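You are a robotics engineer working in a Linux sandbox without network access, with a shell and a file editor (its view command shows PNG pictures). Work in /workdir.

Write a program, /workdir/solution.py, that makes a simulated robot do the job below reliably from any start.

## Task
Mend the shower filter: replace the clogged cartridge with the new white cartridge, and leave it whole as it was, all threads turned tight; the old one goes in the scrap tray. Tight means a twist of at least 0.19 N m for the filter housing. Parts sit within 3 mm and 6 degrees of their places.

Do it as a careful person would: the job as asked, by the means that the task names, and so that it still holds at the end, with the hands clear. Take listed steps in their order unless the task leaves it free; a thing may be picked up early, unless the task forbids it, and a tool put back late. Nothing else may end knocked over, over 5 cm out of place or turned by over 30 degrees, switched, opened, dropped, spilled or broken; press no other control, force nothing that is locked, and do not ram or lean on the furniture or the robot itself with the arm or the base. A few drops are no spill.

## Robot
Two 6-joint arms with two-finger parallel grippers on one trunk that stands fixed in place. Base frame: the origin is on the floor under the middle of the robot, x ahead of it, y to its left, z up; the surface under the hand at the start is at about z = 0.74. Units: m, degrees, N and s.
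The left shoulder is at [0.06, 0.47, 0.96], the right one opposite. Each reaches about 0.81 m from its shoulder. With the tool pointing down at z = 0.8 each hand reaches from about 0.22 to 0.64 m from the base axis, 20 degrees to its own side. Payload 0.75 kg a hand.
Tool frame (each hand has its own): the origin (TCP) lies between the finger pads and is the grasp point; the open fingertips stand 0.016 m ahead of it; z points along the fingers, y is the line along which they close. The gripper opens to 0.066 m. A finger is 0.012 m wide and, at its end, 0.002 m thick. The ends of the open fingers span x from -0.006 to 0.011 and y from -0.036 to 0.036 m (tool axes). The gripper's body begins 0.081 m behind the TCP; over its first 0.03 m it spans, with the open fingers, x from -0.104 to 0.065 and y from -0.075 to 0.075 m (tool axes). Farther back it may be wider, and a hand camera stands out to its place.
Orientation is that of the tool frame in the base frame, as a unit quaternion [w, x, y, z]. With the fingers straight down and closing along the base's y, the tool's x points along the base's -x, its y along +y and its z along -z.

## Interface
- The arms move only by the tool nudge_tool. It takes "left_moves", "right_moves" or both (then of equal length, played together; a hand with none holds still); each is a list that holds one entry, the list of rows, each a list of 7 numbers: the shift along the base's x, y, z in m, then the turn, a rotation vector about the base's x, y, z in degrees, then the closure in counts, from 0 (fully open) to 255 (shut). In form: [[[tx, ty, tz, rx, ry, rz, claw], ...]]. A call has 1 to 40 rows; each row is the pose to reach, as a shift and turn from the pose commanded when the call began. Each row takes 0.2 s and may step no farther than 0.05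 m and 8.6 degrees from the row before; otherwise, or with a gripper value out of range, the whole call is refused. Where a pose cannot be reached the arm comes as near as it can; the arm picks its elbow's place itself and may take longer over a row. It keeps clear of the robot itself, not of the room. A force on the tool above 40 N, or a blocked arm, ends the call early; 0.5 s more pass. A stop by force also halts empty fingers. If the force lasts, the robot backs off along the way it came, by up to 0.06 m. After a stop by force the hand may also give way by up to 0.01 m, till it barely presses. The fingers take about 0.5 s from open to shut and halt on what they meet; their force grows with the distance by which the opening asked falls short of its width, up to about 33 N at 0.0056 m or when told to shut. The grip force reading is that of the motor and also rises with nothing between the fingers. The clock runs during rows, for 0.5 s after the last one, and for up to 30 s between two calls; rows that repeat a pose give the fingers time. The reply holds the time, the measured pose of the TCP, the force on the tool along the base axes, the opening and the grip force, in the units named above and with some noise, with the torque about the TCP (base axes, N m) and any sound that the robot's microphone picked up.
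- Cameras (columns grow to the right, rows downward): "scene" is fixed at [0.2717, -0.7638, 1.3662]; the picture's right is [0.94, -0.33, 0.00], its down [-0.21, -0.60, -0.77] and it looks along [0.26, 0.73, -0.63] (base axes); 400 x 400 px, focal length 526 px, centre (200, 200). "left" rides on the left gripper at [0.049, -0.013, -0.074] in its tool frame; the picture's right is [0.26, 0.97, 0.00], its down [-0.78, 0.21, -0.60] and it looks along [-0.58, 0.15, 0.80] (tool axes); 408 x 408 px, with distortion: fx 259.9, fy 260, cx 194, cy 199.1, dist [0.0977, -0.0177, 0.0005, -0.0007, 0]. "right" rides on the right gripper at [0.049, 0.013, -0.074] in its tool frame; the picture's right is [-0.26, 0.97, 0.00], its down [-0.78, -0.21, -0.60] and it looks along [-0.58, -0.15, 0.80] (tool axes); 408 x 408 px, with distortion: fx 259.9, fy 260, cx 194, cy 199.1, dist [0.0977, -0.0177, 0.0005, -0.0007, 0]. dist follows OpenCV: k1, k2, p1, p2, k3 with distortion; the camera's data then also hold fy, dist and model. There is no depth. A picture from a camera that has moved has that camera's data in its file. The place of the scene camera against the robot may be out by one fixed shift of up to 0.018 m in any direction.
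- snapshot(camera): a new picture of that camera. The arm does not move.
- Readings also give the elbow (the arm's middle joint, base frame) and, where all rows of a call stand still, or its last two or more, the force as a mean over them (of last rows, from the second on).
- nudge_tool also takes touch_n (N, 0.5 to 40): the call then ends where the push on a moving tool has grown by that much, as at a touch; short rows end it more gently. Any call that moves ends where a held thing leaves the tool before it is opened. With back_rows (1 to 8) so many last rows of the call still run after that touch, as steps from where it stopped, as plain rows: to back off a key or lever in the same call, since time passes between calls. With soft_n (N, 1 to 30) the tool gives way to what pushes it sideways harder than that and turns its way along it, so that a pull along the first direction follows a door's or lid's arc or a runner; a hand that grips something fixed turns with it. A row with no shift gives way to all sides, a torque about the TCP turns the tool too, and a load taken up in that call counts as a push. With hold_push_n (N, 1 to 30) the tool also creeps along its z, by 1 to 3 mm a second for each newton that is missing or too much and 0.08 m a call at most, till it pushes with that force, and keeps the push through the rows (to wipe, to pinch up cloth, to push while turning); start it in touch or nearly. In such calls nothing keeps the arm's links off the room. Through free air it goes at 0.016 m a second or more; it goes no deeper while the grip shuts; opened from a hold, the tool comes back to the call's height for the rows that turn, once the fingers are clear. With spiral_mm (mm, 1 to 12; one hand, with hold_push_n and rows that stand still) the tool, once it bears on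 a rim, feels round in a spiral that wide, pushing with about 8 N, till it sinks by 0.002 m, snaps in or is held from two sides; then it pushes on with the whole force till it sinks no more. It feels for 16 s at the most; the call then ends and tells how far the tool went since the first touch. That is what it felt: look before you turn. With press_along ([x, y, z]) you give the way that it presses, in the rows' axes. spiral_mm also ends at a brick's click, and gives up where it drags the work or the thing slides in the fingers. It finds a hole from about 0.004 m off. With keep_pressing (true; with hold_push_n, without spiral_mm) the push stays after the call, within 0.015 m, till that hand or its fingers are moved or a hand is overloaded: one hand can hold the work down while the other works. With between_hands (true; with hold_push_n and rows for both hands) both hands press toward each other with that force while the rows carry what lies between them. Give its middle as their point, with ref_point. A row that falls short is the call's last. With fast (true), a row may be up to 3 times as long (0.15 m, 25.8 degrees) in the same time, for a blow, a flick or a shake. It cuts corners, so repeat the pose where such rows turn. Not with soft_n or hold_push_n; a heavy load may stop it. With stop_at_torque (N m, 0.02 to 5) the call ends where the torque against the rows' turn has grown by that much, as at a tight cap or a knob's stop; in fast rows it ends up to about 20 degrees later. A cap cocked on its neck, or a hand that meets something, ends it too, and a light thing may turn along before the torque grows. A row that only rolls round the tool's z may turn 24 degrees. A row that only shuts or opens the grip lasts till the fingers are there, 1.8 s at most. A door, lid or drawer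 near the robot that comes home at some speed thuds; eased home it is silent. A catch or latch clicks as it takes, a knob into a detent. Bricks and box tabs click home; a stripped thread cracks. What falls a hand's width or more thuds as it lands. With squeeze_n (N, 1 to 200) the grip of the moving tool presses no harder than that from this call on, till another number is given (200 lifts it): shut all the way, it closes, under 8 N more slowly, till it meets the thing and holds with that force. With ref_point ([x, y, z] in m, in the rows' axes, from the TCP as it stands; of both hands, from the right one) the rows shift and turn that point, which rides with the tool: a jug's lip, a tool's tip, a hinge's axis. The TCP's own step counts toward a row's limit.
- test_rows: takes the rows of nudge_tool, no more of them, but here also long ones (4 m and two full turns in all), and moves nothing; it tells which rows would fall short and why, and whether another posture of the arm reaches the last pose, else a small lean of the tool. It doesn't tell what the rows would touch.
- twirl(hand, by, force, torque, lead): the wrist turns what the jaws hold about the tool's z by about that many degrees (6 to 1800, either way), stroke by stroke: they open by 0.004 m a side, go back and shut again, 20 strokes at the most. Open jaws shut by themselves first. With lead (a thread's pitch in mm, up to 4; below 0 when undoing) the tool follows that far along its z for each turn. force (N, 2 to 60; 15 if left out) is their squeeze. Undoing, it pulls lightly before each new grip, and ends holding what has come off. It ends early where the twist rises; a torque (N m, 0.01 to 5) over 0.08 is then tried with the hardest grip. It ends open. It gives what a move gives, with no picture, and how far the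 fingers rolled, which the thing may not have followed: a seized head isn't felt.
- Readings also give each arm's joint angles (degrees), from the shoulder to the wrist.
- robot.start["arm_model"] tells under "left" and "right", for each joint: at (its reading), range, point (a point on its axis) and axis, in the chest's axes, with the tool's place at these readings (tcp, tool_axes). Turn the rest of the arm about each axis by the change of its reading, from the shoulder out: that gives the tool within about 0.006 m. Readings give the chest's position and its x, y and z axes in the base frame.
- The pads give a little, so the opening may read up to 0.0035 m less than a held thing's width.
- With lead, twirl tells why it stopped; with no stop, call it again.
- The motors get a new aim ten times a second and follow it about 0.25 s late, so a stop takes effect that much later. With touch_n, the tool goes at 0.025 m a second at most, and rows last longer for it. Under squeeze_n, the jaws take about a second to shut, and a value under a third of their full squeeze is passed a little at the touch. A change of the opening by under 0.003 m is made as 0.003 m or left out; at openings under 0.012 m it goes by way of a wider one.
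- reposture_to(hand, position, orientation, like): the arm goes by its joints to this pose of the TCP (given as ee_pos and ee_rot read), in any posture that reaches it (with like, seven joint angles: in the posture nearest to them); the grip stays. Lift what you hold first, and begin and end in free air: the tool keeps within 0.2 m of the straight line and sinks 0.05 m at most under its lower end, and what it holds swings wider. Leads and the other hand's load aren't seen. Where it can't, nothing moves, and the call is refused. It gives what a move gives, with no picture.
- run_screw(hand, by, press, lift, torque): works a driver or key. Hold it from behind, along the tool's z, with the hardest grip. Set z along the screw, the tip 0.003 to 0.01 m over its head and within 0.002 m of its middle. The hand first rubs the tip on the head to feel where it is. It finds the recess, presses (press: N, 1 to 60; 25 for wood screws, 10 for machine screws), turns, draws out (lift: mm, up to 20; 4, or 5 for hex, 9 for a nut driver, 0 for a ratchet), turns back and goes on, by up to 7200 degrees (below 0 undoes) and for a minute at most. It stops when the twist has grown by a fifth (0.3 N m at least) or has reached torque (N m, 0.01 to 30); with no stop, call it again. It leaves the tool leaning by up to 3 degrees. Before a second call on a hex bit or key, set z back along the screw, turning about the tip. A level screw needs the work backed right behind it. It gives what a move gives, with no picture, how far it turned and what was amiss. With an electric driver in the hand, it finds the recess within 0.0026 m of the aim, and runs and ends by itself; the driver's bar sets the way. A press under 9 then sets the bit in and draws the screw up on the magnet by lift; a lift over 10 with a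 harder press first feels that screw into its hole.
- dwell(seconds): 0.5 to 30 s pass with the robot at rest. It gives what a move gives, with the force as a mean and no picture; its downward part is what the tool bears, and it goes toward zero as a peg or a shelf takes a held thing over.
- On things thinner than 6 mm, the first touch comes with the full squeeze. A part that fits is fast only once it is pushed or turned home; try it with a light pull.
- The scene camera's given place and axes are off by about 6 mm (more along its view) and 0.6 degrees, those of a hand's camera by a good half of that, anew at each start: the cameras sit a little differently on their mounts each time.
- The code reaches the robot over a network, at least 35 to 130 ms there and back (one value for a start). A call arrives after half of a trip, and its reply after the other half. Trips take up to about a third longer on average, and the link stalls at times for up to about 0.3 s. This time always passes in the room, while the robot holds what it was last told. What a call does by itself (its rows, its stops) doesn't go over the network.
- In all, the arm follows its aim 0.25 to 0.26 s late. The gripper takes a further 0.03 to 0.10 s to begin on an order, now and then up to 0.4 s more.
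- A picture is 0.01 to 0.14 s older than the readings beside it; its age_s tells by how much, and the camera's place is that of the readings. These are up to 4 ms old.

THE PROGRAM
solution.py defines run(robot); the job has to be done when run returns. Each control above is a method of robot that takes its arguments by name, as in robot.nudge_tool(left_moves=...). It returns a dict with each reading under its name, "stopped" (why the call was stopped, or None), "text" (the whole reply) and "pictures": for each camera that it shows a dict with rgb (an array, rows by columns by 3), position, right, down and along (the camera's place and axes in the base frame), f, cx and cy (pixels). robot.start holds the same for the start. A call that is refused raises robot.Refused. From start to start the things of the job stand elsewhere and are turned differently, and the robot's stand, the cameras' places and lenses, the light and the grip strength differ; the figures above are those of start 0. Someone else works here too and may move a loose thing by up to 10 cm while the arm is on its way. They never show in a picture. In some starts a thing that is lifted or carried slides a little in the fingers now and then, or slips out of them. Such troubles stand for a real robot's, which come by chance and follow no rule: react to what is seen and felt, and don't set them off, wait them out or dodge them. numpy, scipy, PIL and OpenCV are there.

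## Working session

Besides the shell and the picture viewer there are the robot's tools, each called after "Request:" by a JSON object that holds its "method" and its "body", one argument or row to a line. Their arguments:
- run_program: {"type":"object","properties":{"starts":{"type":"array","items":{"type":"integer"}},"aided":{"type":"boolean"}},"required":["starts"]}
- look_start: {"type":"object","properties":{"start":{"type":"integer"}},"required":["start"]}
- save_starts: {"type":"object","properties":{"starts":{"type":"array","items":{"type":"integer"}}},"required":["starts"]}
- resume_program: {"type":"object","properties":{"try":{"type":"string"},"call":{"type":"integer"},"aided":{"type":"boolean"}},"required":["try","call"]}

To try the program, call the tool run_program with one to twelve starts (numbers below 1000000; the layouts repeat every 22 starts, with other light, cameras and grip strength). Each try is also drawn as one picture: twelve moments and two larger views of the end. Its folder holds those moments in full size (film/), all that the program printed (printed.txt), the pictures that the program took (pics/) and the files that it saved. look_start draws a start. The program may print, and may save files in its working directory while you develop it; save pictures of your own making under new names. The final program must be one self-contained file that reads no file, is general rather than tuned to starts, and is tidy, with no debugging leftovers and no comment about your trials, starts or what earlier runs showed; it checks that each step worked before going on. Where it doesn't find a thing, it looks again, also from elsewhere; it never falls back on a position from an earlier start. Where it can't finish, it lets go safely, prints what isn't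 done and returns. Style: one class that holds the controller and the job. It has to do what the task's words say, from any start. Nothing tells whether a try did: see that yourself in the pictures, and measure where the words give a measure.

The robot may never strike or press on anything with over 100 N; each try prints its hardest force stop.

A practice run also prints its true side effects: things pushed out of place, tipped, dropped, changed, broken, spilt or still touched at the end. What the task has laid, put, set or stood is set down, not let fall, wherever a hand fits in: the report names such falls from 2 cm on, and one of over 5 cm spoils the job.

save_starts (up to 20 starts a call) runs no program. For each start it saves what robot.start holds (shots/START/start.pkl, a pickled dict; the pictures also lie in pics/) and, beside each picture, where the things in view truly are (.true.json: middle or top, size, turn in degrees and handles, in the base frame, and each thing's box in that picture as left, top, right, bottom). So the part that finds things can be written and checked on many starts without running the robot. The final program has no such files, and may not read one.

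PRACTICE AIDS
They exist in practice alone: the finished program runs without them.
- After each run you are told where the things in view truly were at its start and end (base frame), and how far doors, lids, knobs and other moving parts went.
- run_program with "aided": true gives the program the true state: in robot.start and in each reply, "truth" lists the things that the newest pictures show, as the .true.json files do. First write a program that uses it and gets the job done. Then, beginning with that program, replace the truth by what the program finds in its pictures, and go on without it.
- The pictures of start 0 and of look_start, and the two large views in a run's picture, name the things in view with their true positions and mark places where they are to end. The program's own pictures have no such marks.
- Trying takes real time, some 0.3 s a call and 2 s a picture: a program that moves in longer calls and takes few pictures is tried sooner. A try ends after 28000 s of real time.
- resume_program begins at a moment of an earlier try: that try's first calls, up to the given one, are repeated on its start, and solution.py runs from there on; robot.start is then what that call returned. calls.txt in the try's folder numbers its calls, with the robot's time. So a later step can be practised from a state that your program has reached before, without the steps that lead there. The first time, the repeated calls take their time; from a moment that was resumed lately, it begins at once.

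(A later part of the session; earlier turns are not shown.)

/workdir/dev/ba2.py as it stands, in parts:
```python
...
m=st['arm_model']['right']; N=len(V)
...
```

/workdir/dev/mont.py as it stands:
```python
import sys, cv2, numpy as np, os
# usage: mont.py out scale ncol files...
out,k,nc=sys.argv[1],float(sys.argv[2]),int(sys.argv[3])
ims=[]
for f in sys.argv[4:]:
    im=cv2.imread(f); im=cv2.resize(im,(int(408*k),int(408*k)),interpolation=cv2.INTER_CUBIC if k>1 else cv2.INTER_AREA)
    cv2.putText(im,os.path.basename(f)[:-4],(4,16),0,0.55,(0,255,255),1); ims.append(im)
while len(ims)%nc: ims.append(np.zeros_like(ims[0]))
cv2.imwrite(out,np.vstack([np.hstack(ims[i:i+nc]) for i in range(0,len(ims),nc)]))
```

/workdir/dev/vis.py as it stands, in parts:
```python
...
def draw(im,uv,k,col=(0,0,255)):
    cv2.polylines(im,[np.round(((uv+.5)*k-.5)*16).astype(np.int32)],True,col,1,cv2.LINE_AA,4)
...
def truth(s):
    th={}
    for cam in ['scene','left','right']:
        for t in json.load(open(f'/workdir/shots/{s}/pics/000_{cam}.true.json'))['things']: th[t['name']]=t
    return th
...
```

```bash
cd /workdir/dev
cat > core.py <<'E'
"""Mends a shower filter: swaps the clogged cartridge for the new one."""
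import cv2
import numpy as np
from scipy.ndimage import map_coordinates
from scipy.spatial.transform import Rotation

DEG = np.pi / 180
UP = np.array([0.0, 0.0, 1.0])
DOWN = np.diag([-1.0, 1.0, -1.0])
HANDS = ("left", "right")
JOINTS = [0, 1, 3, 4, 5, 6]
PLAY = np.array([0.15, 0.68, 0.40, 0.17, 0.17, 0.2]) * DEG
STIFFNESS = np.array([80.0, 100.0, 110.0, 25.0, 25.0, 9.0])
OPEN, SHUT = 0, 255


def turn(rotvec):
    return Rotation.from_rotvec(rotvec).as_matrix()


def rotvec(matrix):
    return Rotation.from_matrix(matrix).as_rotvec()


def attitude(yaw, lean=(0.0, 0.0)):
    """Tool axes: fingers down, turned by yaw, then leaned about the base's x and y."""
    return turn([lean[0] * DEG, lean[1] * DEG, 0.0]) @ turn(UP * yaw * DEG) @ DOWN


class FilterMender:
    def __init__(self, robot):
        self.robot = robot
        self.reading = robot.start
        self.model = robot.start["arm_model"]
        self.chest = np.array(robot.start["chest position"])
        self.offsets = {hand: np.zeros(6) for hand in HANDS}
        self.mount = {hand: np.zeros(6) for hand in HANDS}
        self.sag = {hand: np.zeros(6) for hand in HANDS}
        self.lead = {hand: np.zeros(6) for hand in HANDS}
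        self.claw = {hand: OPEN for hand in HANDS}
        self.command = {hand: self.read_pose(hand) for hand in HANDS}
        self.aim = {}
        self.push = 0.0

    # Kinematics

    def chain(self, hand, angles):
        """Joint points, joint axes, TCP and tool axes for six joint angles."""
        model = self.model[hand]
        spin, shift, points, axes = np.eye(3), self.chest, [], []
        for joint, angle in zip(JOINTS, angles):
            axis = np.array(model["axis"][joint]) / np.linalg.norm(model["axis"][joint])
            point = np.array(model["point"][joint])
            points.append(spin @ point + shift)
            axes.append(spin @ axis)
            step = turn(axis * (angle - model["at"][joint] * DEG))
            shift = shift + spin @ (point - step @ point)
            spin = spin @ step
        tool = Rotation.from_matrix(np.transpose(model["tool_axes"])).as_matrix()
        return np.array(points), np.array(axes), spin @ model["tcp"] + shift, spin @ tool

    def solve(self, hand, position, axes, angles):
        """Joint angles near the given ones that put the tool at a pose."""
        for _ in range(40):
            points, joint_axes, tcp, tool = self.chain(hand, angles)
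            error = np.r_[position - tcp, 0.3 * rotvec(axes @ tool.T)]
            if np.abs(error).max() < 1e-5:
                break
            jacobian = np.r_[np.cross(joint_axes, tcp - points).T, 0.3 * joint_axes.T]
            step = np.linalg.solve(jacobian.T @ jacobian + 1e-5 * np.eye(6), jacobian.T @ error)
            angles = angles + step / max(1.0, np.abs(step).max() / 0.3)
        return angles

    def read_pose(self, hand):
        w, x, y, z = self.reading[hand + "_ee_rot"]
        return np.array(self.reading[hand + "_ee_pos"]), Rotation.from_quat([x, y, z, w]).as_matrix()

    def read_angles(self, hand):
        coarse = np.array(self.reading[hand + "_joint angles"])[JOINTS] * DEG
        return self.solve(hand, *self.read_pose(hand), coarse)

    def pose(self, hand):
        """Where the tool truly is."""
        return self.chain(hand, self.read_angles(hand) + self.offsets[hand])[2:]

    # Motion

    def home(self, hand, position):
        """Sends the arm to an absolute pose, so that the commanded pose is known."""
        self.reading = self.robot.reposture_to(
            hand=hand, position=[float(v) for v in position], orientation=[0.0, 0.0, 1.0, 0.0],
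            like=self.reading[hand + "_joint angles"])
        self.command[hand] = np.array(position, float), DOWN
        self.aim[hand] = np.r_[position, 0.0, 0.0, 0.0]
        commanded = self.solve(hand, *self.command[hand], self.read_angles(hand))
        self.sag[hand] = self.read_angles(hand) - commanded

    def send(self, hand, postures, **options):
        """Plays commanded joint postures as rows; tells whether all of them ran."""
        poses = []
        last_position, last_axes = self.command[hand]
        for angles in postures:
            position, axes = self.chain(hand, angles)[2:]
            shift, spin = position - last_position, rotvec(axes @ last_axes.T)
            count = int(max(np.linalg.norm(shift) / 0.045, np.linalg.norm(spin) / (8.2 * DEG))) + 1
            poses += [(last_position + shift * k / count, turn(spin * k / count) @ last_axes)
                      for k in range(1, count + 1)]
            last_position, last_axes = position, axes
        while poses:
            origin, frame = self.command[hand]
            rows = []
            for position, axes in poses[:40]:
                spin = rotvec(axes @ frame.T) / DEG
                if np.linalg.norm(spin) > 170:
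                    break
                rows.append([*map(float, position - origin), *map(float, spin), self.claw[hand]])
            self.reading = self.robot.nudge_tool(**{hand + "_moves": [rows]}, **options)
            if self.reading["stopped"]:
                self.command[hand] = self.read_pose(hand)
                return False
            self.command[hand], poses = poses[len(rows) - 1], poses[len(rows):]
        return True

    def posture(self, hand, aim, near):
        """Joint readings at which the tool truly is at aim (x, y, z, yaw, two leans)."""
        offsets = self.offsets[hand]
        return self.solve(hand, aim[:3], attitude(aim[3], aim[4:]), near + offsets) - offsets

    def preload(self, hand, angles, push):
        """Joint deflections with which the tool bears down with a force."""
        points, axes, tcp, _ = self.chain(hand, angles + self.offsets[hand])
        return -push * np.cross(axes, tcp - points)[:, 2] / STIFFNESS

    def learn_sag(self, hand, commanded):
        error = self.read_angles(hand) - commanded
        self.sag[hand] = np.clip(self.sag[hand], error - PLAY, error + PLAY)

    def move(self, hand, position=None, yaw=None, lean=None, speed=0.15, spin=35.0, free=True, **options):
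        """Moves the tool on a straight line, leading each joint by its friction."""
        start = self.aim[hand]
        goal = np.r_[start[:3] if position is None else position, start[3] if yaw is None else yaw,
                     start[4:] if lean is None else lean]
        span = goal - start
        seconds = max(np.linalg.norm(span[:3]) / speed, np.linalg.norm(span[3:]) / spin)
        count = int(seconds / 0.2) + 1
        shares = np.r_[0.4, np.arange(1, count)] / count if count > 2 else np.arange(1, count) / count
        angles = self.posture(hand, start, self.read_angles(hand))
        postures = []
        for share in [*shares, 1 - 0.35 / count, 1.0]:
            following = self.posture(hand, start + share * span, angles)
            step, angles = following - angles, following
            moving = np.abs(step) > 0.01 * DEG
            self.lead[hand] = np.where(moving, np.sign(step) * PLAY, self.lead[hand]) * free
            postures.append(angles + self.lead[hand] - self.sag[hand] + self.preload(hand, angles, self.push))
        self.aim[hand] = goal
        done = self.send(hand, postures, **options)
        if done and free:
            self.learn_sag(hand, postures[-1])
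        return done

    def settle(self, hand, within=0.0006, tries=6):
        """Creeps the joints onto the aim and slackens them there; returns the miss."""
        aim = self.aim[hand]
        goal = self.posture(hand, aim, self.read_angles(hand))
        for attempt in range(tries + 1):
            position, axes = self.pose(hand)
            miss = np.linalg.norm((position - aim[:3]) * [1.0, 1.0, 0.6])
            askew = np.linalg.norm(rotvec(axes @ attitude(aim[3], aim[4:]).T)) / DEG
            if attempt == tries or (miss < within and askew < 700 * within):
                break
            need = goal - self.read_angles(hand)
            led = goal + PLAY * np.clip(need / (0.06 * DEG), -1, 1) - self.sag[hand]
            if not self.send(hand, [led, led, goal - self.sag[hand]]):
                break
            self.lead[hand] = np.zeros(6)
            self.learn_sag(hand, led)
        return miss

    def hold(self, hand, rows=1):
        """Rests at the aim with slack joints, and with the present push and claw."""
        angles = self.posture(hand, self.aim[hand], self.read_angles(hand))
        self.lead[hand] = np.zeros(6)
        return self.send(hand, [angles - self.sag[hand] + self.preload(hand, angles, self.push)] * rows)

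    def grip(self, hand, claw):
        self.claw[hand] = claw
        self.reading = self.robot.nudge_tool(**{hand + "_moves": [[[0.0] * 6 + [claw]]]})
        return self.reading[hand + "_grip_width"]
E
cat > harness.py <<'E'
import pickle, numpy as np, time
np.set_printoptions(precision=4,suppress=True,linewidth=200)
class Spy:
    def __init__(s,robot):
        s._r=robot; s.start=robot.start; s.Refused=robot.Refused; s.log=[('start',robot.start)]; s.truth={}; s._upd(robot.start)
    def _upd(s,r):
        for t in r.get('truth',[]): s.truth[t['name']]=t
    def __getattr__(s,n):
        def f(**kw):
            r=getattr(s._r,n)(**kw); r['_kw']=kw; s.log.append((n,r)); s._upd(r)
            ex=[l for l in r['text'].split('\n') if not l.startswith(('left_','right_','chest','t:','taken')) and 'joints allow' not in l]
            if ex: s.pr('   >>',n,ex)
            return r
        return f
    def pr(s,*a):
        with open('dbg.txt','a') as f: print(len(s.log)-1,*a,file=f)
    def tr(s,*names):
        s.pr('    ',' | '.join(f"{n.split()[-1] if n.startswith('filter') else n.split()[0]} {s.truth[n]['centre']} y{s.truth[n]['yaw']} t{s.truth[n]['tilt']}" for n in names))
    def save(s): pickle.dump(s.log,open('log.pkl','wb'))
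def show(m,h,tag=''):
    from core import rotvec,attitude,DEG
    p,R=m.pose(h); a=m.aim[h]; r=m.reading
    m.robot.pr(tag,h[0],'aim',a[:3],int(a[3]),'err',((p-a[:3])*1000).round(1),(rotvec(R@attitude(a[3],a[4:]).T)/DEG).round(1),'F',r[h+'_contact_force'],'T',r[h+'_ft_torque'],'w',r[h+'_grip_width'],'sag',(m.sag[h]/DEG).round(1))
E
cd ..; cat > solution.py <<'E'
import sys; sys.path.insert(0,'/workdir/dev')
from core import *
from harness import *
def run(robot):
    robot=Spy(robot); m=FilterMender(robot); h='right'
    try:
        m.home('left',[0.33,0.33,1.03]); show(m,'left')
        m.home(h,[0.36,-0.40,1.03]); show(m,h)
        rng=np.random.default_rng(0)
        for i in range(8):
            p=[rng.uniform(0.3,0.42),rng.uniform(-0.45,-0.1),rng.uniform(0.92,1.02)]
            m.move(h,p,yaw=rng.uniform(-100,130)); show(m,h,'move'); m.settle(h); show(m,h,'  settled')
        m.move(h,[0.40,-0.2,0.95],0); m.settle(h); show(m,h)
        for z in np.arange(0.94,0.80,-0.02):
            m.move(h,[0.40,-0.2,z],speed=0.03); show(m,h,'down')
        for z in np.arange(0.82,0.95,0.02):
            m.move(h,[0.40,-0.2,z],speed=0.03); show(m,h,'up')
        m.settle(h); show(m,h); robot.dwell(seconds=5); m.hold(h); show(m,h)
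    finally: robot.save()
E
```

```text
(no output)
```

Request:
{"method": "run_program", "body": {
  "starts": [15],
  "aided": true
}}

```text
start 15: the program ran to its end; ended at 117 s after 69 calls; force stops 0; side effects: none; picture: runs/010_start15/film.png
truly, at the start (base frame, m): filter head middle [0.542, -0.193, 0.801], turned -59.0 degrees; white cartridge middle [0.494, -0.317, 0.752], turned -82.0 degrees; black cartridge middle [0.542, -0.193, 0.819], turned -59.0 degrees; green cartridge middle [0.542, -0.193, 0.844], turned -59.0 degrees; filter housing middle [0.542, -0.193, 0.821], turned -59.0 degrees; clogged cartridge middle [0.542, -0.193, 0.794], turned -59.0 degrees; scrap top [0.405, 0.109, 0.744], turned -62.0 degrees; scrap tray middle [0.405, 0.109, 0.751], turned -62.0 degrees; leaflet middle [0.742, -0.093, 0.873], turned -86.0 degrees
truly, at the end (base frame, m): filter head middle [0.542, -0.193, 0.801], turned -59.0 degrees; white cartridge middle [0.494, -0.317, 0.752], turned -82.0 degrees; black cartridge middle [0.542, -0.193, 0.819], turned -59.0 degrees; green cartridge middle [0.542, -0.193, 0.844], turned -59.0 degrees; filter housing middle [0.542, -0.193, 0.821], turned -59.0 degrees; clogged cartridge middle [0.542, -0.193, 0.794], turned -59.0 degrees; scrap top [0.405, 0.109, 0.744], turned -62.0 degrees; scrap tray middle [0.405, 0.109, 0.751], turned -62.0 degrees; leaflet middle [0.742, -0.093, 0.873], turned -86.0 degrees
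```

```bash
cd /workdir; cat runs/010_start15/dbg.txt | sed 's/F \[.*sag/sag/'
```

```text
1  l aim [0.33 0.33 1.03] 0 err [ 0.3 -1.7 -6.1] [ 0.6  1.1 -0. ] sag [ 0.2  1.2 -0.   0.   0.1  0.2]
2  r aim [ 0.36 -0.4   1.03] 0 err [ 1.   1.5 -5.9] [-0.3  1.5  0.1] sag [ 0.2  1.4 -0.3  0.   0.4  0.1]
3 move r aim [ 0.3764 -0.3556  0.9241] -96 err [-2.5 -1.3  0.7] [-0.1 -0.4  0. ] sag [ 0.2  0.6 -0.3 -0.1  0.4  0.1]
8   settled r aim [ 0.3764 -0.3556  0.9241] -96 err [-0.1 -0.5  0.1] [ 0. -0.  0.] sag [-0.   0.6  0.5  0.1  0.1  0.1]
9 move r aim [ 0.3976 -0.1305  0.9807] 67 err [ 1.6  0.  -3.8] [-0.2  0.   0.3] sag [-0.1  0.6  0.6  0.1 -0.3  0.1]
12   settled r aim [ 0.3976 -0.1305  0.9807] 67 err [-0.4 -0.2  0.1] [ 0.1 -0.1  0. ] sag [-0.   1.5  0.1 -0.   0.  -0.2]
13 move r aim [ 0.3652 -0.1227  1.0016] -99 err [-2.9 -0.4  0.8] [-0.1  0.2 -0.1] sag [-0.   1.5  0.1 -0.   0.  -0.2]
19   settled r aim [ 0.3652 -0.1227  1.0016] -99 err [-1.1 -0.3  0.2] [ 0.   0.2 -0. ] sag [ 0.   1.3  0.2 -0.   0.1  0.1]
20 move r aim [ 0.4029 -0.4382  0.993 ] -59 err [-0.8 -1.1  0.5] [ 0.1 -0.3  0.1] sag [ 0.   0.9  0.2 -0.   0.1  0.1]
24   settled r aim [ 0.4029 -0.4382  0.993 ] -59 err [-0.1 -0.2 -0.6] [-0.1  0.1  0. ] sag [ 0.   0.8  0.5 -0.  -0.1 -0. ]
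25 move r aim [ 0.4036 -0.2605  0.95  ] -2 err [-0.4  0.6 -1.2] [ 0.1  0.1 -0.3] sag [ 0.   0.8  0.6 -0.  -0.1  0.3]
27   settled r aim [ 0.4036 -0.2605  0.95  ] -2 err [-0.3  0.2 -0.3] [0. 0. 0.] sag [ 0.   0.9  0.6 -0.  -0.3  0.3]
28 move r aim [ 0.3034 -0.4065  0.9871] 48 err [-1.3 -1.7  3.7] [ 0.  -0.4  0.1] sag [ 0.   0.9  0.5 -0.  -0.2  0.3]
31   settled r aim [ 0.3034 -0.4065  0.9871] 48 err [ 0.3 -0.1 -0.5] [ 0.  -0.1  0.1] sag [-0.1  0.4  0.7 -0.  -0.  -0.1]
32 move r aim [ 0.3738 -0.3157  1.0197] 125 err [ 1.4  1.1 -1.8] [-0.1  0.3 -0. ] sag [-0.1  0.4  0.7 -0.  -0.  -0.1]
37   settled r aim [ 0.3738 -0.3157  1.0197] 125 err [-0.3 -0.4  0.2] [-0.1  0.1  0.2] sag [-0.1  0.7  0.6 -0.  -0.2  0. ]
38 move r aim [ 0.3823 -0.2223  0.9888] -10 err [ 0.3  1.  -0.9] [-0.3  0.3  0.4] sag [-0.1  0.7  0.6 -0.   0.2 -0.3]
43   settled r aim [ 0.3823 -0.2223  0.9888] -10 err [-0.2 -0.2  0.5] [-0.1  0.1 -0. ] sag [-0.1  0.9  0.4 -0.   0.4 -0.1]
50  r aim [ 0.4  -0.2   0.95] 0 err [0.9 1.3 0.5] [ 0.2 -0.2 -0.2] sag [-0.   0.9  0.6 -0.  -0.1  0.1]
51 down r aim [ 0.4  -0.2   0.94] 0 err [-0.1  0.6 -1.3] [-0.   0.1  0.2] sag [-0.   0.9  0.6 -0.  -0.1  0.1]
52 down r aim [ 0.4  -0.2   0.92] 0 err [-0.7 -0.   0.7] [ 0.1 -0.   0.2] sag [-0.   0.8  0.6 -0.  -0.1  0. ]
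53 down r aim [ 0.4 -0.2  0.9] 0 err [-0.4  0.8 -1.6] [0.1 0.  0.2] sag [-0.   0.8  0.6 -0.  -0.1  0. ]
54 down r aim [ 0.4  -0.2   0.88] 0 err [-0.8  0.3 -0.9] [0.  0.1 0.2] sag [-0.   0.8  0.6 -0.  -0.1  0. ]
55 down r aim [ 0.4  -0.2   0.86] 0 err [-0.7  0.6  0.9] [ 0.1 -0.1  0.3] sag [-0.   0.6  0.6 -0.  -0.1 -0. ]
56 down r aim [ 0.4  -0.2   0.84] 0 err [-2.  -0.4 -2.4] [-0.2  0.2  0.3] sag [-0.   0.6  0.6 -0.  -0.1 -0. ]
57 down r aim [ 0.4  -0.2   0.82] 0 err [-0.7  1.1 -2.1] [-0.2  0.3  0.3] sag [-0.   0.6  0.2 -0.   0.1 -0. ]
58 up r aim [ 0.4  -0.2   0.82] 0 err [-2.1 -0.3 -4.8] [-0.2  0.3  0.3] sag [-0.   0.6  0.2 -0.   0.1 -0.1]
59 up r aim [ 0.4  -0.2   0.84] 0 err [-2.7 -1.5 -5.2] [-0.5  0.7  0.1] sag [-0.   1.1  0.5 -0.   0.1 -0.1]
60 up r aim [ 0.4  -0.2   0.86] 0 err [-0.   0.2  0.6] [ 0.2 -0.2 -0. ] sag [-0.   1.1  0.7 -0.  -0.2 -0.1]
61 up r aim [ 0.4  -0.2   0.88] 0 err [0.3 0.6 0.9] [ 0.1 -0.2 -0. ] sag [-0.   1.1  0.7 -0.  -0.3 -0.1]
62 up r aim [ 0.4 -0.2  0.9] 0 err [-0.6  0.3  1.8] [0.1 0.1 0. ] sag [-0.   1.1  0.7 -0.  -0.3 -0.1]
63 up r aim [ 0.4  -0.2   0.92] 0 err [-1.6 -0.8  0.9] [0.1 0.1 0. ] sag [-0.   1.1  1.1 -0.  -0.3 -0.1]
64 up r aim [ 0.4  -0.2   0.94] 0 err [1.1 0.9 3.7] [ 0.1 -0.1  0. ] sag [-0.   1.1  1.1 -0.  -0.1 -0.1]
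67  r aim [ 0.4  -0.2   0.94] 0 err [-0.1 -0.  -0.4] [-0.1 -0.1  0. ] sag [ 0.   1.1 -0.1 -0.   0.1 -0.1]
69  r aim [ 0.4  -0.2   0.94] 0 err [-0.5 -0.1 -0.9] [-0.1 -0.  -0. ] sag [ 0.   1.1 -0.1 -0.   0.1 -0.1]
```

```bash
cd /workdir; cat > solution.py <<'E'
import sys; sys.path.insert(0,'/workdir/dev')
from core import *
from harness import *
SURVEY = {
 "right": [(0.38, -0.52, 1.04, -10, 0, 25), (0.36, -0.44, 1.04, 35, 0, 0), (0.43, -0.34, 0.96, 50, 10, 0), (0.31, -0.30, 0.96, 0, -10, -10),
           (0.35, -0.30, 1.05, 0, 0, 25), (0.42, -0.22, 1.03, 10, 0, -8), (0.34, -0.16, 0.96, 25, 10, 8), (0.40, -0.10, 1.02, -25, -8, 0), (0.30, -0.08, 1.04, 10, 0, 20), (0.30, -0.02, 0.98, -10, 8, -8)],
 "left": [(0.38, 0.30, 1.03, -35, 0, 0), (0.42, 0.18, 0.96, -55, -10, 0), (0.31, 0.16, 0.96, -15, 10, -10), (0.34, 0.16, 1.05, 0, 0, 20), (0.42, 0.08, 1.02, -20, 0, -8), (0.33, 0.02, 0.96, -30, -10, 8), (0.32, -0.02, 1.02, 10, 8, 0)],
}
REST={"left":[0.33,0.33,1.03],"right":[0.36,-0.42,1.03]}
def run(robot):
    robot=Spy(robot); m=FilterMender(robot)
    try:
        for h in HANDS: m.home(h,REST[h])
        for h in ['right','left']:
            for a in SURVEY[h]:
                m.move(h,a[:3],a[3],a[4:]); show(m,h); m.hold(h); robot.snapshot(camera=h)
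            m.move(h,REST[h],0,(0,0))
        robot.snapshot(camera='scene')
    finally: robot.save()
E
```

```text
(no output)
```

Request:
{"method": "run_program", "body": {
  "starts": [1,8,11,12,17,10],
  "aided": true
}}

```text
start 1: the program ran to its end; ended at 62 s after 56 calls; force stops 0; side effects: none; picture: runs/011_start1/film.png
truly, at the start (base frame, m): filter head middle [0.542, -0.334, 0.801], turned -88.0 degrees; white cartridge middle [0.65, -0.29, 0.752], turned -78.0 degrees; black cartridge middle [0.542, -0.334, 0.819], turned -88.0 degrees; green cartridge middle [0.542, -0.334, 0.844], turned -88.0 degrees; filter housing middle [0.542, -0.334, 0.821], turned -88.0 degrees; clogged cartridge middle [0.542, -0.334, 0.794], turned -88.0 degrees; scrap top [0.523, 0.235, 0.744], turned -88.0 degrees; scrap tray middle [0.523, 0.235, 0.751], turned -88.0 degrees
truly, at the end (base frame, m): filter head middle [0.542, -0.334, 0.801], turned -88.0 degrees; white cartridge middle [0.65, -0.29, 0.752], turned -78.0 degrees; black cartridge middle [0.542, -0.334, 0.819], turned -88.0 degrees; green cartridge middle [0.542, -0.334, 0.844], turned -88.0 degrees; filter housing middle [0.542, -0.334, 0.821], turned -88.0 degrees; clogged cartridge middle [0.542, -0.334, 0.794], turned -88.0 degrees; scrap top [0.523, 0.235, 0.744], turned -88.0 degrees; scrap tray middle [0.523, 0.235, 0.751], turned -88.0 degrees

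start 8: the program ran to its end; ended at 62 s after 56 calls; force stops 0; side effects: none; picture: runs/011_start8/film.png
truly, at the start (base frame, m): filter head middle [0.377, -0.223, 0.801], turned -47.0 degrees; white cartridge middle [0.355, -0.388, 0.752], turned -86.0 degrees; black cartridge middle [0.377, -0.223, 0.819], turned -47.0 degrees; green cartridge middle [0.377, -0.223, 0.844], turned -47.0 degrees; filter housing middle [0.377, -0.223, 0.821], turned -47.0 degrees; clogged cartridge middle [0.377, -0.223, 0.794], turned -47.0 degrees; scrap top [0.382, 0.056, 0.744], turned -87.0 degrees; scrap tray middle [0.382, 0.056, 0.751], turned -87.0 degrees; leaflet middle [0.611, -0.193, 0.873], turned -89.0 degrees
truly, at the end (base frame, m): filter head middle [0.377, -0.223, 0.801], turned -47.0 degrees; white cartridge middle [0.355, -0.388, 0.752], turned -86.0 degrees; black cartridge middle [0.377, -0.223, 0.819], turned -47.0 degrees; green cartridge middle [0.377, -0.223, 0.844], turned -47.0 degrees; filter housing middle [0.377, -0.223, 0.821], turned -47.0 degrees; clogged cartridge middle [0.377, -0.223, 0.794], turned -47.0 degrees; scrap top [0.382, 0.056, 0.744], turned -87.0 degrees; leaflet middle [0.611, -0.193, 0.873], turned -89.0 degrees; scrap tray middle [0.382, 0.056, 0.751], turned -87.0 degrees

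start 11: the program ran to its end; ended at 65 s after 56 calls; force stops 0; side effects: none; picture: runs/011_start11/film.png
truly, at the start (base frame, m): filter head middle [0.521, -0.104, 0.801], turned -52.0 degrees; white cartridge middle [0.484, -0.285, 0.752], turned -100.0 degrees; black cartridge middle [0.521, -0.104, 0.819], turned -52.0 degrees; green cartridge middle [0.521, -0.104, 0.844], turned -52.0 degrees; filter housing middle [0.521, -0.104, 0.821], turned -52.0 degrees; clogged cartridge middle [0.521, -0.104, 0.794], turned -52.0 degrees; scrap top [0.536, 0.272, 0.744], turned -124.0 degrees
truly, at the end (base frame, m): filter head middle [0.521, -0.104, 0.801], turned -52.0 degrees; white cartridge middle [0.484, -0.285, 0.752], turned -100.0 degrees; black cartridge middle [0.521, -0.104, 0.819], turned -52.0 degrees; green cartridge middle [0.521, -0.104, 0.844], turned -52.0 degrees; filter housing middle [0.521, -0.104, 0.821], turned -52.0 degrees; clogged cartridge middle [0.521, -0.104, 0.794], turned -52.0 degrees; scrap top [0.536, 0.272, 0.744], turned -124.0 degrees; scrap tray middle [0.536, 0.272, 0.751], turned -124.0 degrees

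start 12: the program ran to its end; ended at 67 s after 56 calls; force stops 0; side effects: none; picture: runs/011_start12/film.png
truly, at the start (base frame, m): filter head middle [0.487, -0.096, 0.801], turned -134.0 degrees; white cartridge middle [0.467, -0.346, 0.752], turned -102.0 degrees; black cartridge middle [0.487, -0.096, 0.819], turned -134.0 degrees; green cartridge middle [0.487, -0.096, 0.844], turned -134.0 degrees; filter housing middle [0.487, -0.096, 0.821], turned -134.0 degrees; clogged cartridge middle [0.487, -0.096, 0.794], turned -134.0 degrees; scrap top [0.467, 0.209, 0.744], turned -81.0 degrees; scrap tray middle [0.467, 0.209, 0.751], turned -81.0 degrees
truly, at the end (base frame, m): filter head middle [0.487, -0.096, 0.801], turned -134.0 degrees; white cartridge middle [0.467, -0.346, 0.752], turned -102.0 degrees; scrap top [0.467, 0.209, 0.744], turned -81.0 degrees; scrap tray middle [0.467, 0.209, 0.751], turned -81.0 degrees

start 17: the program ran to its end; ended at 62 s after 56 calls; force stops 0; side effects: none; picture: runs/011_start17/film.png
truly, at the start (base frame, m): filter head middle [0.42, -0.141, 0.801], turned -119.0 degrees; white cartridge middle [0.435, -0.428, 0.752], turned -73.0 degrees; black cartridge middle [0.42, -0.141, 0.819], turned -119.0 degrees; green cartridge middle [0.42, -0.141, 0.844], turned -119.0 degrees; filter housing middle [0.42, -0.141, 0.821], turned -119.0 degrees; clogged cartridge middle [0.42, -0.141, 0.794], turned -119.0 degrees; scrap top [0.391, 0.115, 0.744], turned -99.0 degrees; scrap tray middle [0.391, 0.115, 0.751], turned -99.0 degrees; leaflet middle [0.709, -0.204, 0.873], turned -90.0 degrees
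truly, at the end (base frame, m): filter head middle [0.42, -0.141, 0.801], turned -119.0 degrees; white cartridge middle [0.435, -0.428, 0.752], turned -73.0 degrees; black cartridge middle [0.42, -0.141, 0.819], turned -119.0 degrees; green cartridge middle [0.42, -0.141, 0.844], turned -119.0 degrees; filter housing middle [0.42, -0.141, 0.821], turned -119.0 degrees; clogged cartridge middle [0.42, -0.141, 0.794], turned -119.0 degrees; scrap top [0.391, 0.115, 0.744], turned -99.0 degrees; scrap tray middle [0.391, 0.115, 0.751], turned -99.0 degrees

start 10: the program ran to its end; ended at 60 s after 56 calls; force stops 0; side effects: none; picture: runs/011_start10/film.png
truly, at the start (base frame, m): filter head middle [0.542, -0.157, 0.801], turned -150.0 degrees; white cartridge middle [0.454, -0.357, 0.752], turned -78.0 degrees; black cartridge middle [0.542, -0.157, 0.819], turned -150.0 degrees; green cartridge middle [0.542, -0.157, 0.844], turned -150.0 degrees; filter housing middle [0.542, -0.157, 0.821], turned -150.0 degrees; clogged cartridge middle [0.542, -0.157, 0.794], turned -150.0 degrees; scrap top [0.374, 0.09, 0.744], turned -97.0 degrees; scrap tray middle [0.374, 0.09, 0.751], turned -97.0 degrees; leaflet middle [0.771, -0.17, 0.873], turned -75.0 degrees
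truly, at the end (base frame, m): filter head middle [0.542, -0.157, 0.801], turned -150.0 degrees; white cartridge middle [0.454, -0.357, 0.752], turned -78.0 degrees; black cartridge middle [0.542, -0.157, 0.819], turned -150.0 degrees; green cartridge middle [0.542, -0.157, 0.844], turned -150.0 degrees; filter housing middle [0.542, -0.157, 0.821], turned -150.0 degrees; clogged cartridge middle [0.542, -0.157, 0.794], turned -150.0 degrees; scrap top [0.374, 0.09, 0.744], turned -97.0 degrees; scrap tray middle [0.374, 0.09, 0.751], turned -97.0 degrees
```

```bash
cd /workdir; python3 dev/mont.py dev/v.png 0.55 6 $(ls runs/011_start8/pics/*_{right,left}.png | grep -v 000_ | sort)
```

```text
(no output)
```

View /workdir/dev/v.png

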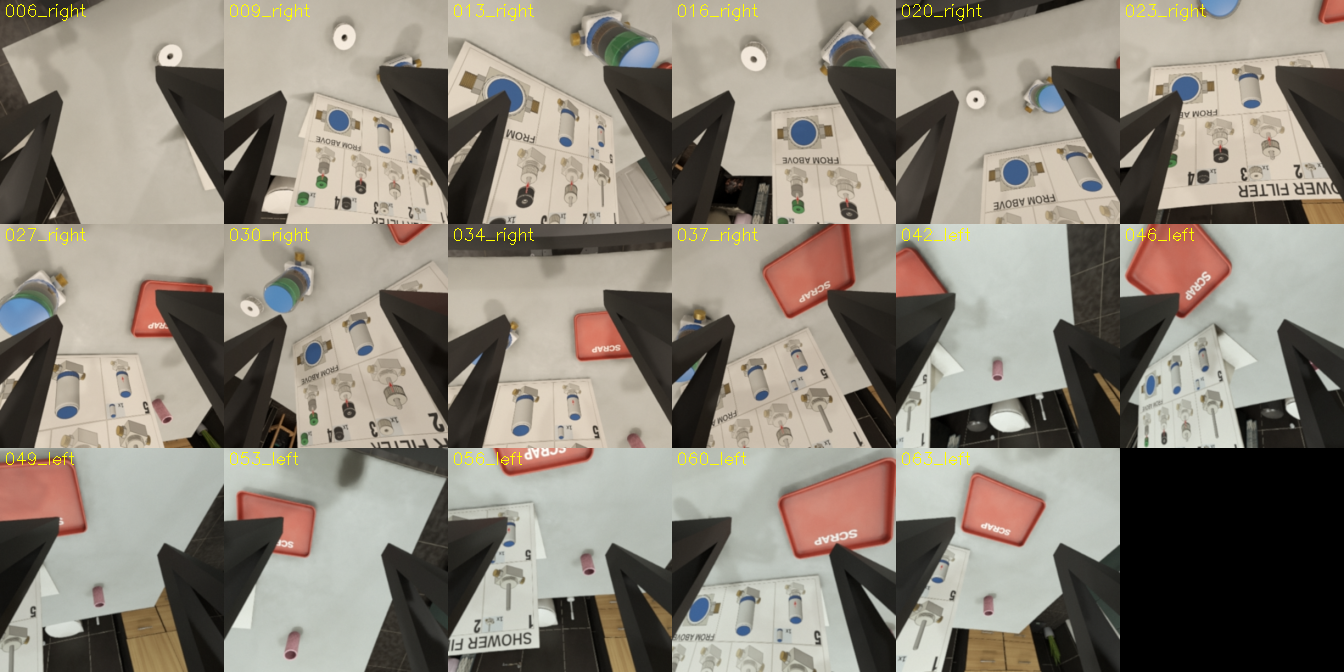

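```bash
cd /workdir/dev; cat >> core.py <<'E'

    # Cameras

    def look(self, hand):
        """A picture of the hand's camera, with the arm's joints as they stood."""
        return self.frame(hand, self.robot.snapshot(camera=hand)["pictures"][hand])

    def frame(self, hand, picture):
        points, axes, tcp, tool = self.chain(hand, self.read_angles(hand))
        basis = np.transpose([picture["right"], picture["down"], picture["along"]])
        return {
            "hand": hand, "rgb": picture["rgb"], "joints": (points, axes), "tool": (tcp, tool),
            "centre": np.array(picture["position"]), "basis": Rotation.from_matrix(basis).as_matrix(),
            "lens": np.array([[picture["f"], 0, picture["cx"]],
                              [0, picture.get("fy", picture["f"]), picture["cy"]], [0, 0, 1.0]]),
            "dist": np.array(picture.get("dist", np.zeros(5)), float),
        }

    def camera(self, view, offsets=None, mount=None):
        """The true centre and axes of the camera that took a view."""
        offsets = self.offsets[view["hand"]] if offsets is None else offsets
        mount = self.mount[view["hand"]] if mount is None else mount
        centre, basis = view["centre"] + view["basis"] @ mount[:3], view["basis"] @ turn(mount[3:])
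        points, axes = view["joints"]
        for point, step in zip(points[::-1], turn(axes * offsets[:, None])[::-1]):
            centre, basis = point + step @ (centre - point), step @ basis
        return centre, basis

    @staticmethod
    def to_pixels(view, local):
        x, y = (local[..., :2] / np.maximum(local[..., 2:], 1e-3)).T
        k1, k2, p1, p2, k3 = view["dist"]
        r2 = np.minimum(x * x + y * y, 3.0)
        gain = 1 + r2 * (k1 + r2 * (k2 + r2 * k3))
        u = x * gain + 2 * p1 * x * y + p2 * (r2 + 2 * x * x)
        v = y * gain + p1 * (r2 + 2 * y * y) + 2 * p2 * x * y
        lens = view["lens"]
        return np.array([u * lens[0, 0] + lens[0, 2], v * lens[1, 1] + lens[1, 2]]).T

    @staticmethod
    def to_rays(view, pixels):
        flat = cv2.undistortPoints(np.array(pixels, float).reshape(-1, 1, 2), view["lens"], view["dist"])
        return np.c_[flat[:, 0], np.ones(len(flat))]

    def project(self, view, points):
        centre, basis = self.camera(view)
        return self.to_pixels(view, (points - centre) @ basis)

    def on_plane(self, view, pixels, height):
        centre, basis = self.camera(view)
        rays = self.to_rays(view, pixels) @ basis.T
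        return centre + rays * ((height - centre[2]) / np.minimum(rays[:, 2], -1e-3))[:, None]

    # Calibration

    @staticmethod
    def backdrop(views):
        """Each pixel at its brightest: only the fingers stay dark."""
        greys = [cv2.GaussianBlur(cv2.cvtColor(view["rgb"], cv2.COLOR_RGB2GRAY), (0, 0), 0.8) for view in views]
        return np.sort(greys, axis=0)[-3:].mean(axis=0).astype(np.float32)

    def match(self, views):
        """Follows printed detail through the views; gives (view, track, ray) per sighting."""
        backdrop = self.backdrop(views)
        clear = cv2.erode((backdrop > 0.55 * np.percentile(backdrop, 75)).astype(np.uint8), np.ones((9, 9)))
        sift, matcher, found = cv2.SIFT_create(1200, contrastThreshold=0.02), cv2.BFMatcher(), []
        for view in views:
            grey = cv2.resize(cv2.cvtColor(view["rgb"], cv2.COLOR_RGB2GRAY), None, fx=2, fy=2,
                              interpolation=cv2.INTER_CUBIC)
            keys, marks = sift.detectAndCompute(grey, cv2.resize(clear * 255, None, fx=2, fy=2))
            pixels = np.array([key.pt for key in keys]).reshape(-1, 2) / 2 - 0.375
            found.append((self.to_rays(view, pixels), marks) if len(keys) > 12 else None)
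        parent = {}

        def root(node):
            while parent.setdefault(node, node) != node:
                node = parent[node]
            return node

        usable = [index for index, entry in enumerate(found) if entry]
        for i in usable:
            for j in usable[:usable.index(i)]:
                pairs = [(a.queryIdx, a.trainIdx) for a, b in matcher.knnMatch(found[i][1], found[j][1], k=2)
                         if a.distance < 0.7 * b.distance]
                if len(pairs) < 12:
                    continue
                first, second = np.transpose(pairs)
                _, agree = cv2.findHomography(found[i][0][first, :2], found[j][0][second, :2], cv2.RANSAC, 0.003)
                if agree is not None and agree.sum() >= 12:
                    for a, b in np.array(pairs)[agree.ravel() > 0]:
                        parent[root((i, a))] = root((j, b))
        tracks = {}
        for node in list(parent):
            tracks.setdefault(root(node), []).append(node)
        tracks = [track for track in tracks.values() if len({i for i, _ in track}) == len(track) >= 3]
        seen = [(i, number, found[i][0][k]) for number, track in enumerate(tracks) for i, k in track]
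        return [np.array(column) for column in zip(*seen)]

    def triangulate(self, views, sightings, offsets, mount):
        """The tracked points, and how far each sighting misses its point, in pixels."""
        index, track, rays = sightings
        centres, bases = map(np.array, zip(*(self.camera(view, offsets, mount) for view in views)))
        lines = np.einsum("nij,nj->ni", bases[index], rays / np.linalg.norm(rays, axis=1)[:, None])
        across = np.eye(3) - lines[:, :, None] * lines[:, None]
        left, right = np.zeros((track.max() + 1, 3, 3)), np.zeros((track.max() + 1, 3, 1))
        np.add.at(left, track, across)
        np.add.at(right, track, across @ centres[index][:, :, None])
        points = np.linalg.solve(left + 1e-9 * np.eye(3), right)[:, :, 0]
        local = np.einsum("nji,nj->ni", bases[index], points[track] - centres[index])
        return points, (local[:, :2] / local[:, 2:] - rays[:, :2]) * views[0]["lens"][0, 0]
E
cat > off.py <<'E'
from core import *
import pickle, json, sys, time
from vis import truth, draw, up, circle
class Fake:
    def __init__(s,st): s.start=st
def load(run,cls=FilterMender):
    log=pickle.load(open(f'/workdir/runs/{run}/log.pkl','rb')); m=cls(Fake(log[0][1])); V={'left':[],'right':[],'scene':[]}; th={}
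    for k,(n,r) in enumerate(log):
        if 'right_ee_pos' in r: m.reading=r
        for t in r.get('truth',[]): th[t['name']]=t
        if n=='snapshot':
            for c,p in r['pictures'].items():
                v=m.frame(c if c!='scene' else 'right',p); v['truth']=dict(th); v['call']=k; v['reading']=m.reading; V[c].append(v)
    return m,V
def gn(res,sig,it=12,noise=0.3):
    sig=np.array(sig); x=np.zeros(len(sig))
    for i in range(it):
        e=res(x*sig); J=np.array([(res((x+1e-3*v)*sig)-e)/1e-3 for v in np.eye(len(x))]).T
        s=max(0.25,2*np.median(abs(e))); w=1/(1+(e/s)**2)/noise**2
        H=J.T@(w[:,None]*J)+np.eye(len(x)); x=x-np.linalg.solve(H,J.T@(w*e)+x)
    return x*sig,np.sqrt(np.diag(np.linalg.inv(H)))*sig,np.median(abs(e))
E
cat > c1.py <<'E'
from off import *
out={}
for run in ['011_start1','011_start8','011_start10','011_start11','011_start12','011_start17','006_start2','006_start15']:
    m,V=load(run)
    for h in ['right','left']:
        v=V[h][:41]
        if not v: continue
        t=time.time(); S=m.match(v)
        if not S: print(run,h,'none'); continue
        x,sd,e=gn(lambda x:m.triangulate(v,S,x[6:],x[:6])[1].ravel(),[0.003,0.003,0.005]+[0.35*DEG]*3+[3*DEG,1*DEG,1*DEG,3*DEG,3*DEG,3*DEG])
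        nom=np.array([w['tool'][1].T@(w['centre']-w['tool'][0]) for w in v])
        print(run,h,np.bincount(S[0])[:10],'e',round(e,2),'he',(x[:3]*1000).round(1),(x[3:6]/DEG).round(1),'q',(x[7:]/DEG).round(2),'sd',(sd[:3]*1000).round(1),(sd[7:9]/DEG).round(2),'nom',(nom.mean(0)*1000).round(1),(nom.std(0)*1000).round(2))
        out[run,h]=x
pickle.dump(out,open('c1.pkl','wb'))
E
time python3 c1.py
```

```text
011_start1 right [  0  94  48  66   0 101  21  53   0 105] e 0.08 he [2.8 2.2 2. ] [ 0.2 -0.1 -0.1] q [ 0.23 -0.03 -0.89  0.52  0.93] sd [0.7 1.1 0.7] [0.12 0.1 ] nom [ 47.8  12.7 -74.6] [0.21 0.3  0.28]
011_start1 left [54 29 59 23 49  1 44] e 0.09 he [-1.6  7.1  1.3] [0.8 0.1 0.1] q [ 1.57 -0.87 -0.21  3.03 -0.86] sd [0.5 1.  0.4] [0.26 0.11] nom [ 47.9 -12.9 -74.7] [0.09 0.29 0.29]
011_start8 right [  0 128 115 104  90 136  54 121  56 113] e 0.12 he [-0.   0.3  3.8] [ 0.2 -0.3 -0.2] q [ 0.2  -0.4   3.51  1.21 -3.01] sd [0.4 0.3 0.2] [0.07 0.04] nom [ 48.1  13.1 -74.3] [0.2  0.23 0.07]
011_start8 left [ 6 11 10 10 21 21 35] e 0.08 he [-2.7 -2.8  9.3] [0.3 0.2 0.2] q [ 0.59  0.39 -0.81 -1.62 -0.64] sd [0.5 0.8 0.5] [0.42 0.08] nom [ 48.1 -12.5 -74.6] [0.08 0.15 0.15]
011_start10 right [  0 103  57  59   6  76  30  67  13  80] e 0.08 he [ 0.3 -2.2  3.5] [-0.1 -0.1 -0.1] q [ 0.39 -0.22 -0.83  1.18 -0.43] sd [0.5 0.6 0.4] [0.08 0.07] nom [ 49.   13.4 -74.2] [0.25 0.21 0.17]
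011_start10 left [28 44 60 23 47 43 63] e 0.1 he [ 2.9  3.4 -8. ] [-0.   0.2  0.1] q [ 0.57 -0.47  0.38 -1.61  1.03] sd [0.5 0.5 0.3] [0.28 0.06] nom [ 49.  -12.4 -74.6] [0.21 0.18 0.25]
011_start11 right [ 0 71 67 70  5 97 12 97  4 82] e 0.08 he [ 0.9  2.1 -3.7] [ 0.5 -0.   0. ] q [ 0.38 -0.14  2.77  0.26  2.43] sd [0.5 0.8 0.5] [0.11 0.09] nom [ 49.   12.9 -74.3] [0.22 0.27 0.18]
011_start11 left [72 51 62 38 66 12 43] e 0.49 he [ 7.2 -6.2 -1.3] [-0.5 -0.2  0. ] q [-1.85  1.35  1.01 -1.77  0.76] sd [0.5 0.9 0.4] [0.19 0.06] nom [ 49.1 -12.7 -74.5] [0.35 0.26 0.15]
011_start12 right [  0 156  98 100   3 142  31 130  21 136] e 0.11 he [  1.2   4.  -15.1] [ 0.5 -0.1 -0. ] q [ 0.23  0.03  3.37 -0.53 -1.08] sd [0.5 0.7 0.4] [0.09 0.07] nom [ 44.7  12.3 -69.3] [0.32 0.38 0.2 ]
011_start12 left [56 60 62 37 54 17 47] e 0.09 he [-0.2  4.3 -3.5] [-0.1  0.   0. ] q [ 0.24 -0.64  4.34  2.33 -3.84] sd [0.4 0.7 0.3] [0.22 0.06] nom [ 48.3 -12.3 -74.9] [0.15 0.31 0.52]
011_start17 right [  0 169  81 166  58 178  48 162  50 142] e 0.09 he [-1.6  1.1 -0.9] [-0.1  0.   0.1] q [-0.36  0.19 -2.5  -2.24 -0.71] sd [0.4 0.4 0.2] [0.06 0.03] nom [ 48.5  12.3 -74.4] [0.27 0.17 0.09]
011_start17 left [27 54 63 34 64 45 71] e 0.09 he [1.4 0.5 1.6] [ 0.3 -0.2 -0.1] q [ 0.38 -0.3  -0.12  1.07 -2.08] sd [0.4 0.5 0.2] [0.26 0.05] nom [ 48.4 -13.4 -74.6] [0.31 0.1  0.15]
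006_start2 right [287 315 276 304 311 166 215 236 224 231] e 0.15 he [-2.5  1.4 -2. ] [-0.3  0.3 -0.2] q [ 0.18  0.05 -1.7   0.29 -1.23] sd [0.3 0.1 0.1] [0.03 0.02] nom [ 47.9  13.1 -74.5] [0.26 0.42 0.27]
006_start15 right [265 257 232 243 249 190 197 206 203 216] e 0.15 he [-1.   0.4  8. ] [-0.2 -0.1  0.1] q [-0.04  0.01 -4.79  0.35 -0.78] sd [0.3 0.1 0.1] [0.03 0.02] nom [ 47.9  12.6 -74.4] [0.27 0.37 0.25]
real	0m46.341s
user	0m59.775s
sys	0m4.574s
```

```bash
cd /workdir/dev; cat > c2.py <<'E'
from off import *
X=pickle.load(open('c1.pkl','rb')); ims=[]
for run,h in [('006_start15','right'),('011_start12','right'),('011_start17','left')]:
    m,V=load(run); v=V[h][:41]; x=X[run,h]; b=m.backdrop(v)
    im=cv2.cvtColor(cv2.resize(b.astype(np.uint8),None,fx=4,fy=4,interpolation=cv2.INTER_CUBIC),cv2.COLOR_GRAY2BGR)
    w=v[0]; tcp,tool=w['tool']; c,B=m.camera(w,np.zeros(6),x[:6])
    for s in (1,-1):
        P=np.array([[-0.006,s*0.033,0.016],[0.006,s*0.033,0.016],[0.006,s*0.035,0.016],[-0.006,s*0.035,0.016]])
        draw(im,m.to_pixels(w,(tcp+P@tool.T-c)@B),4)
    ims.append(im[80*4:230*4,30*4:370*4])
cv2.imwrite('v.png',cv2.resize(np.vstack(ims),None,fx=0.7,fy=0.7,interpolation=cv2.INTER_AREA))
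E
python3 c2.py
```

```text
(no output)
```

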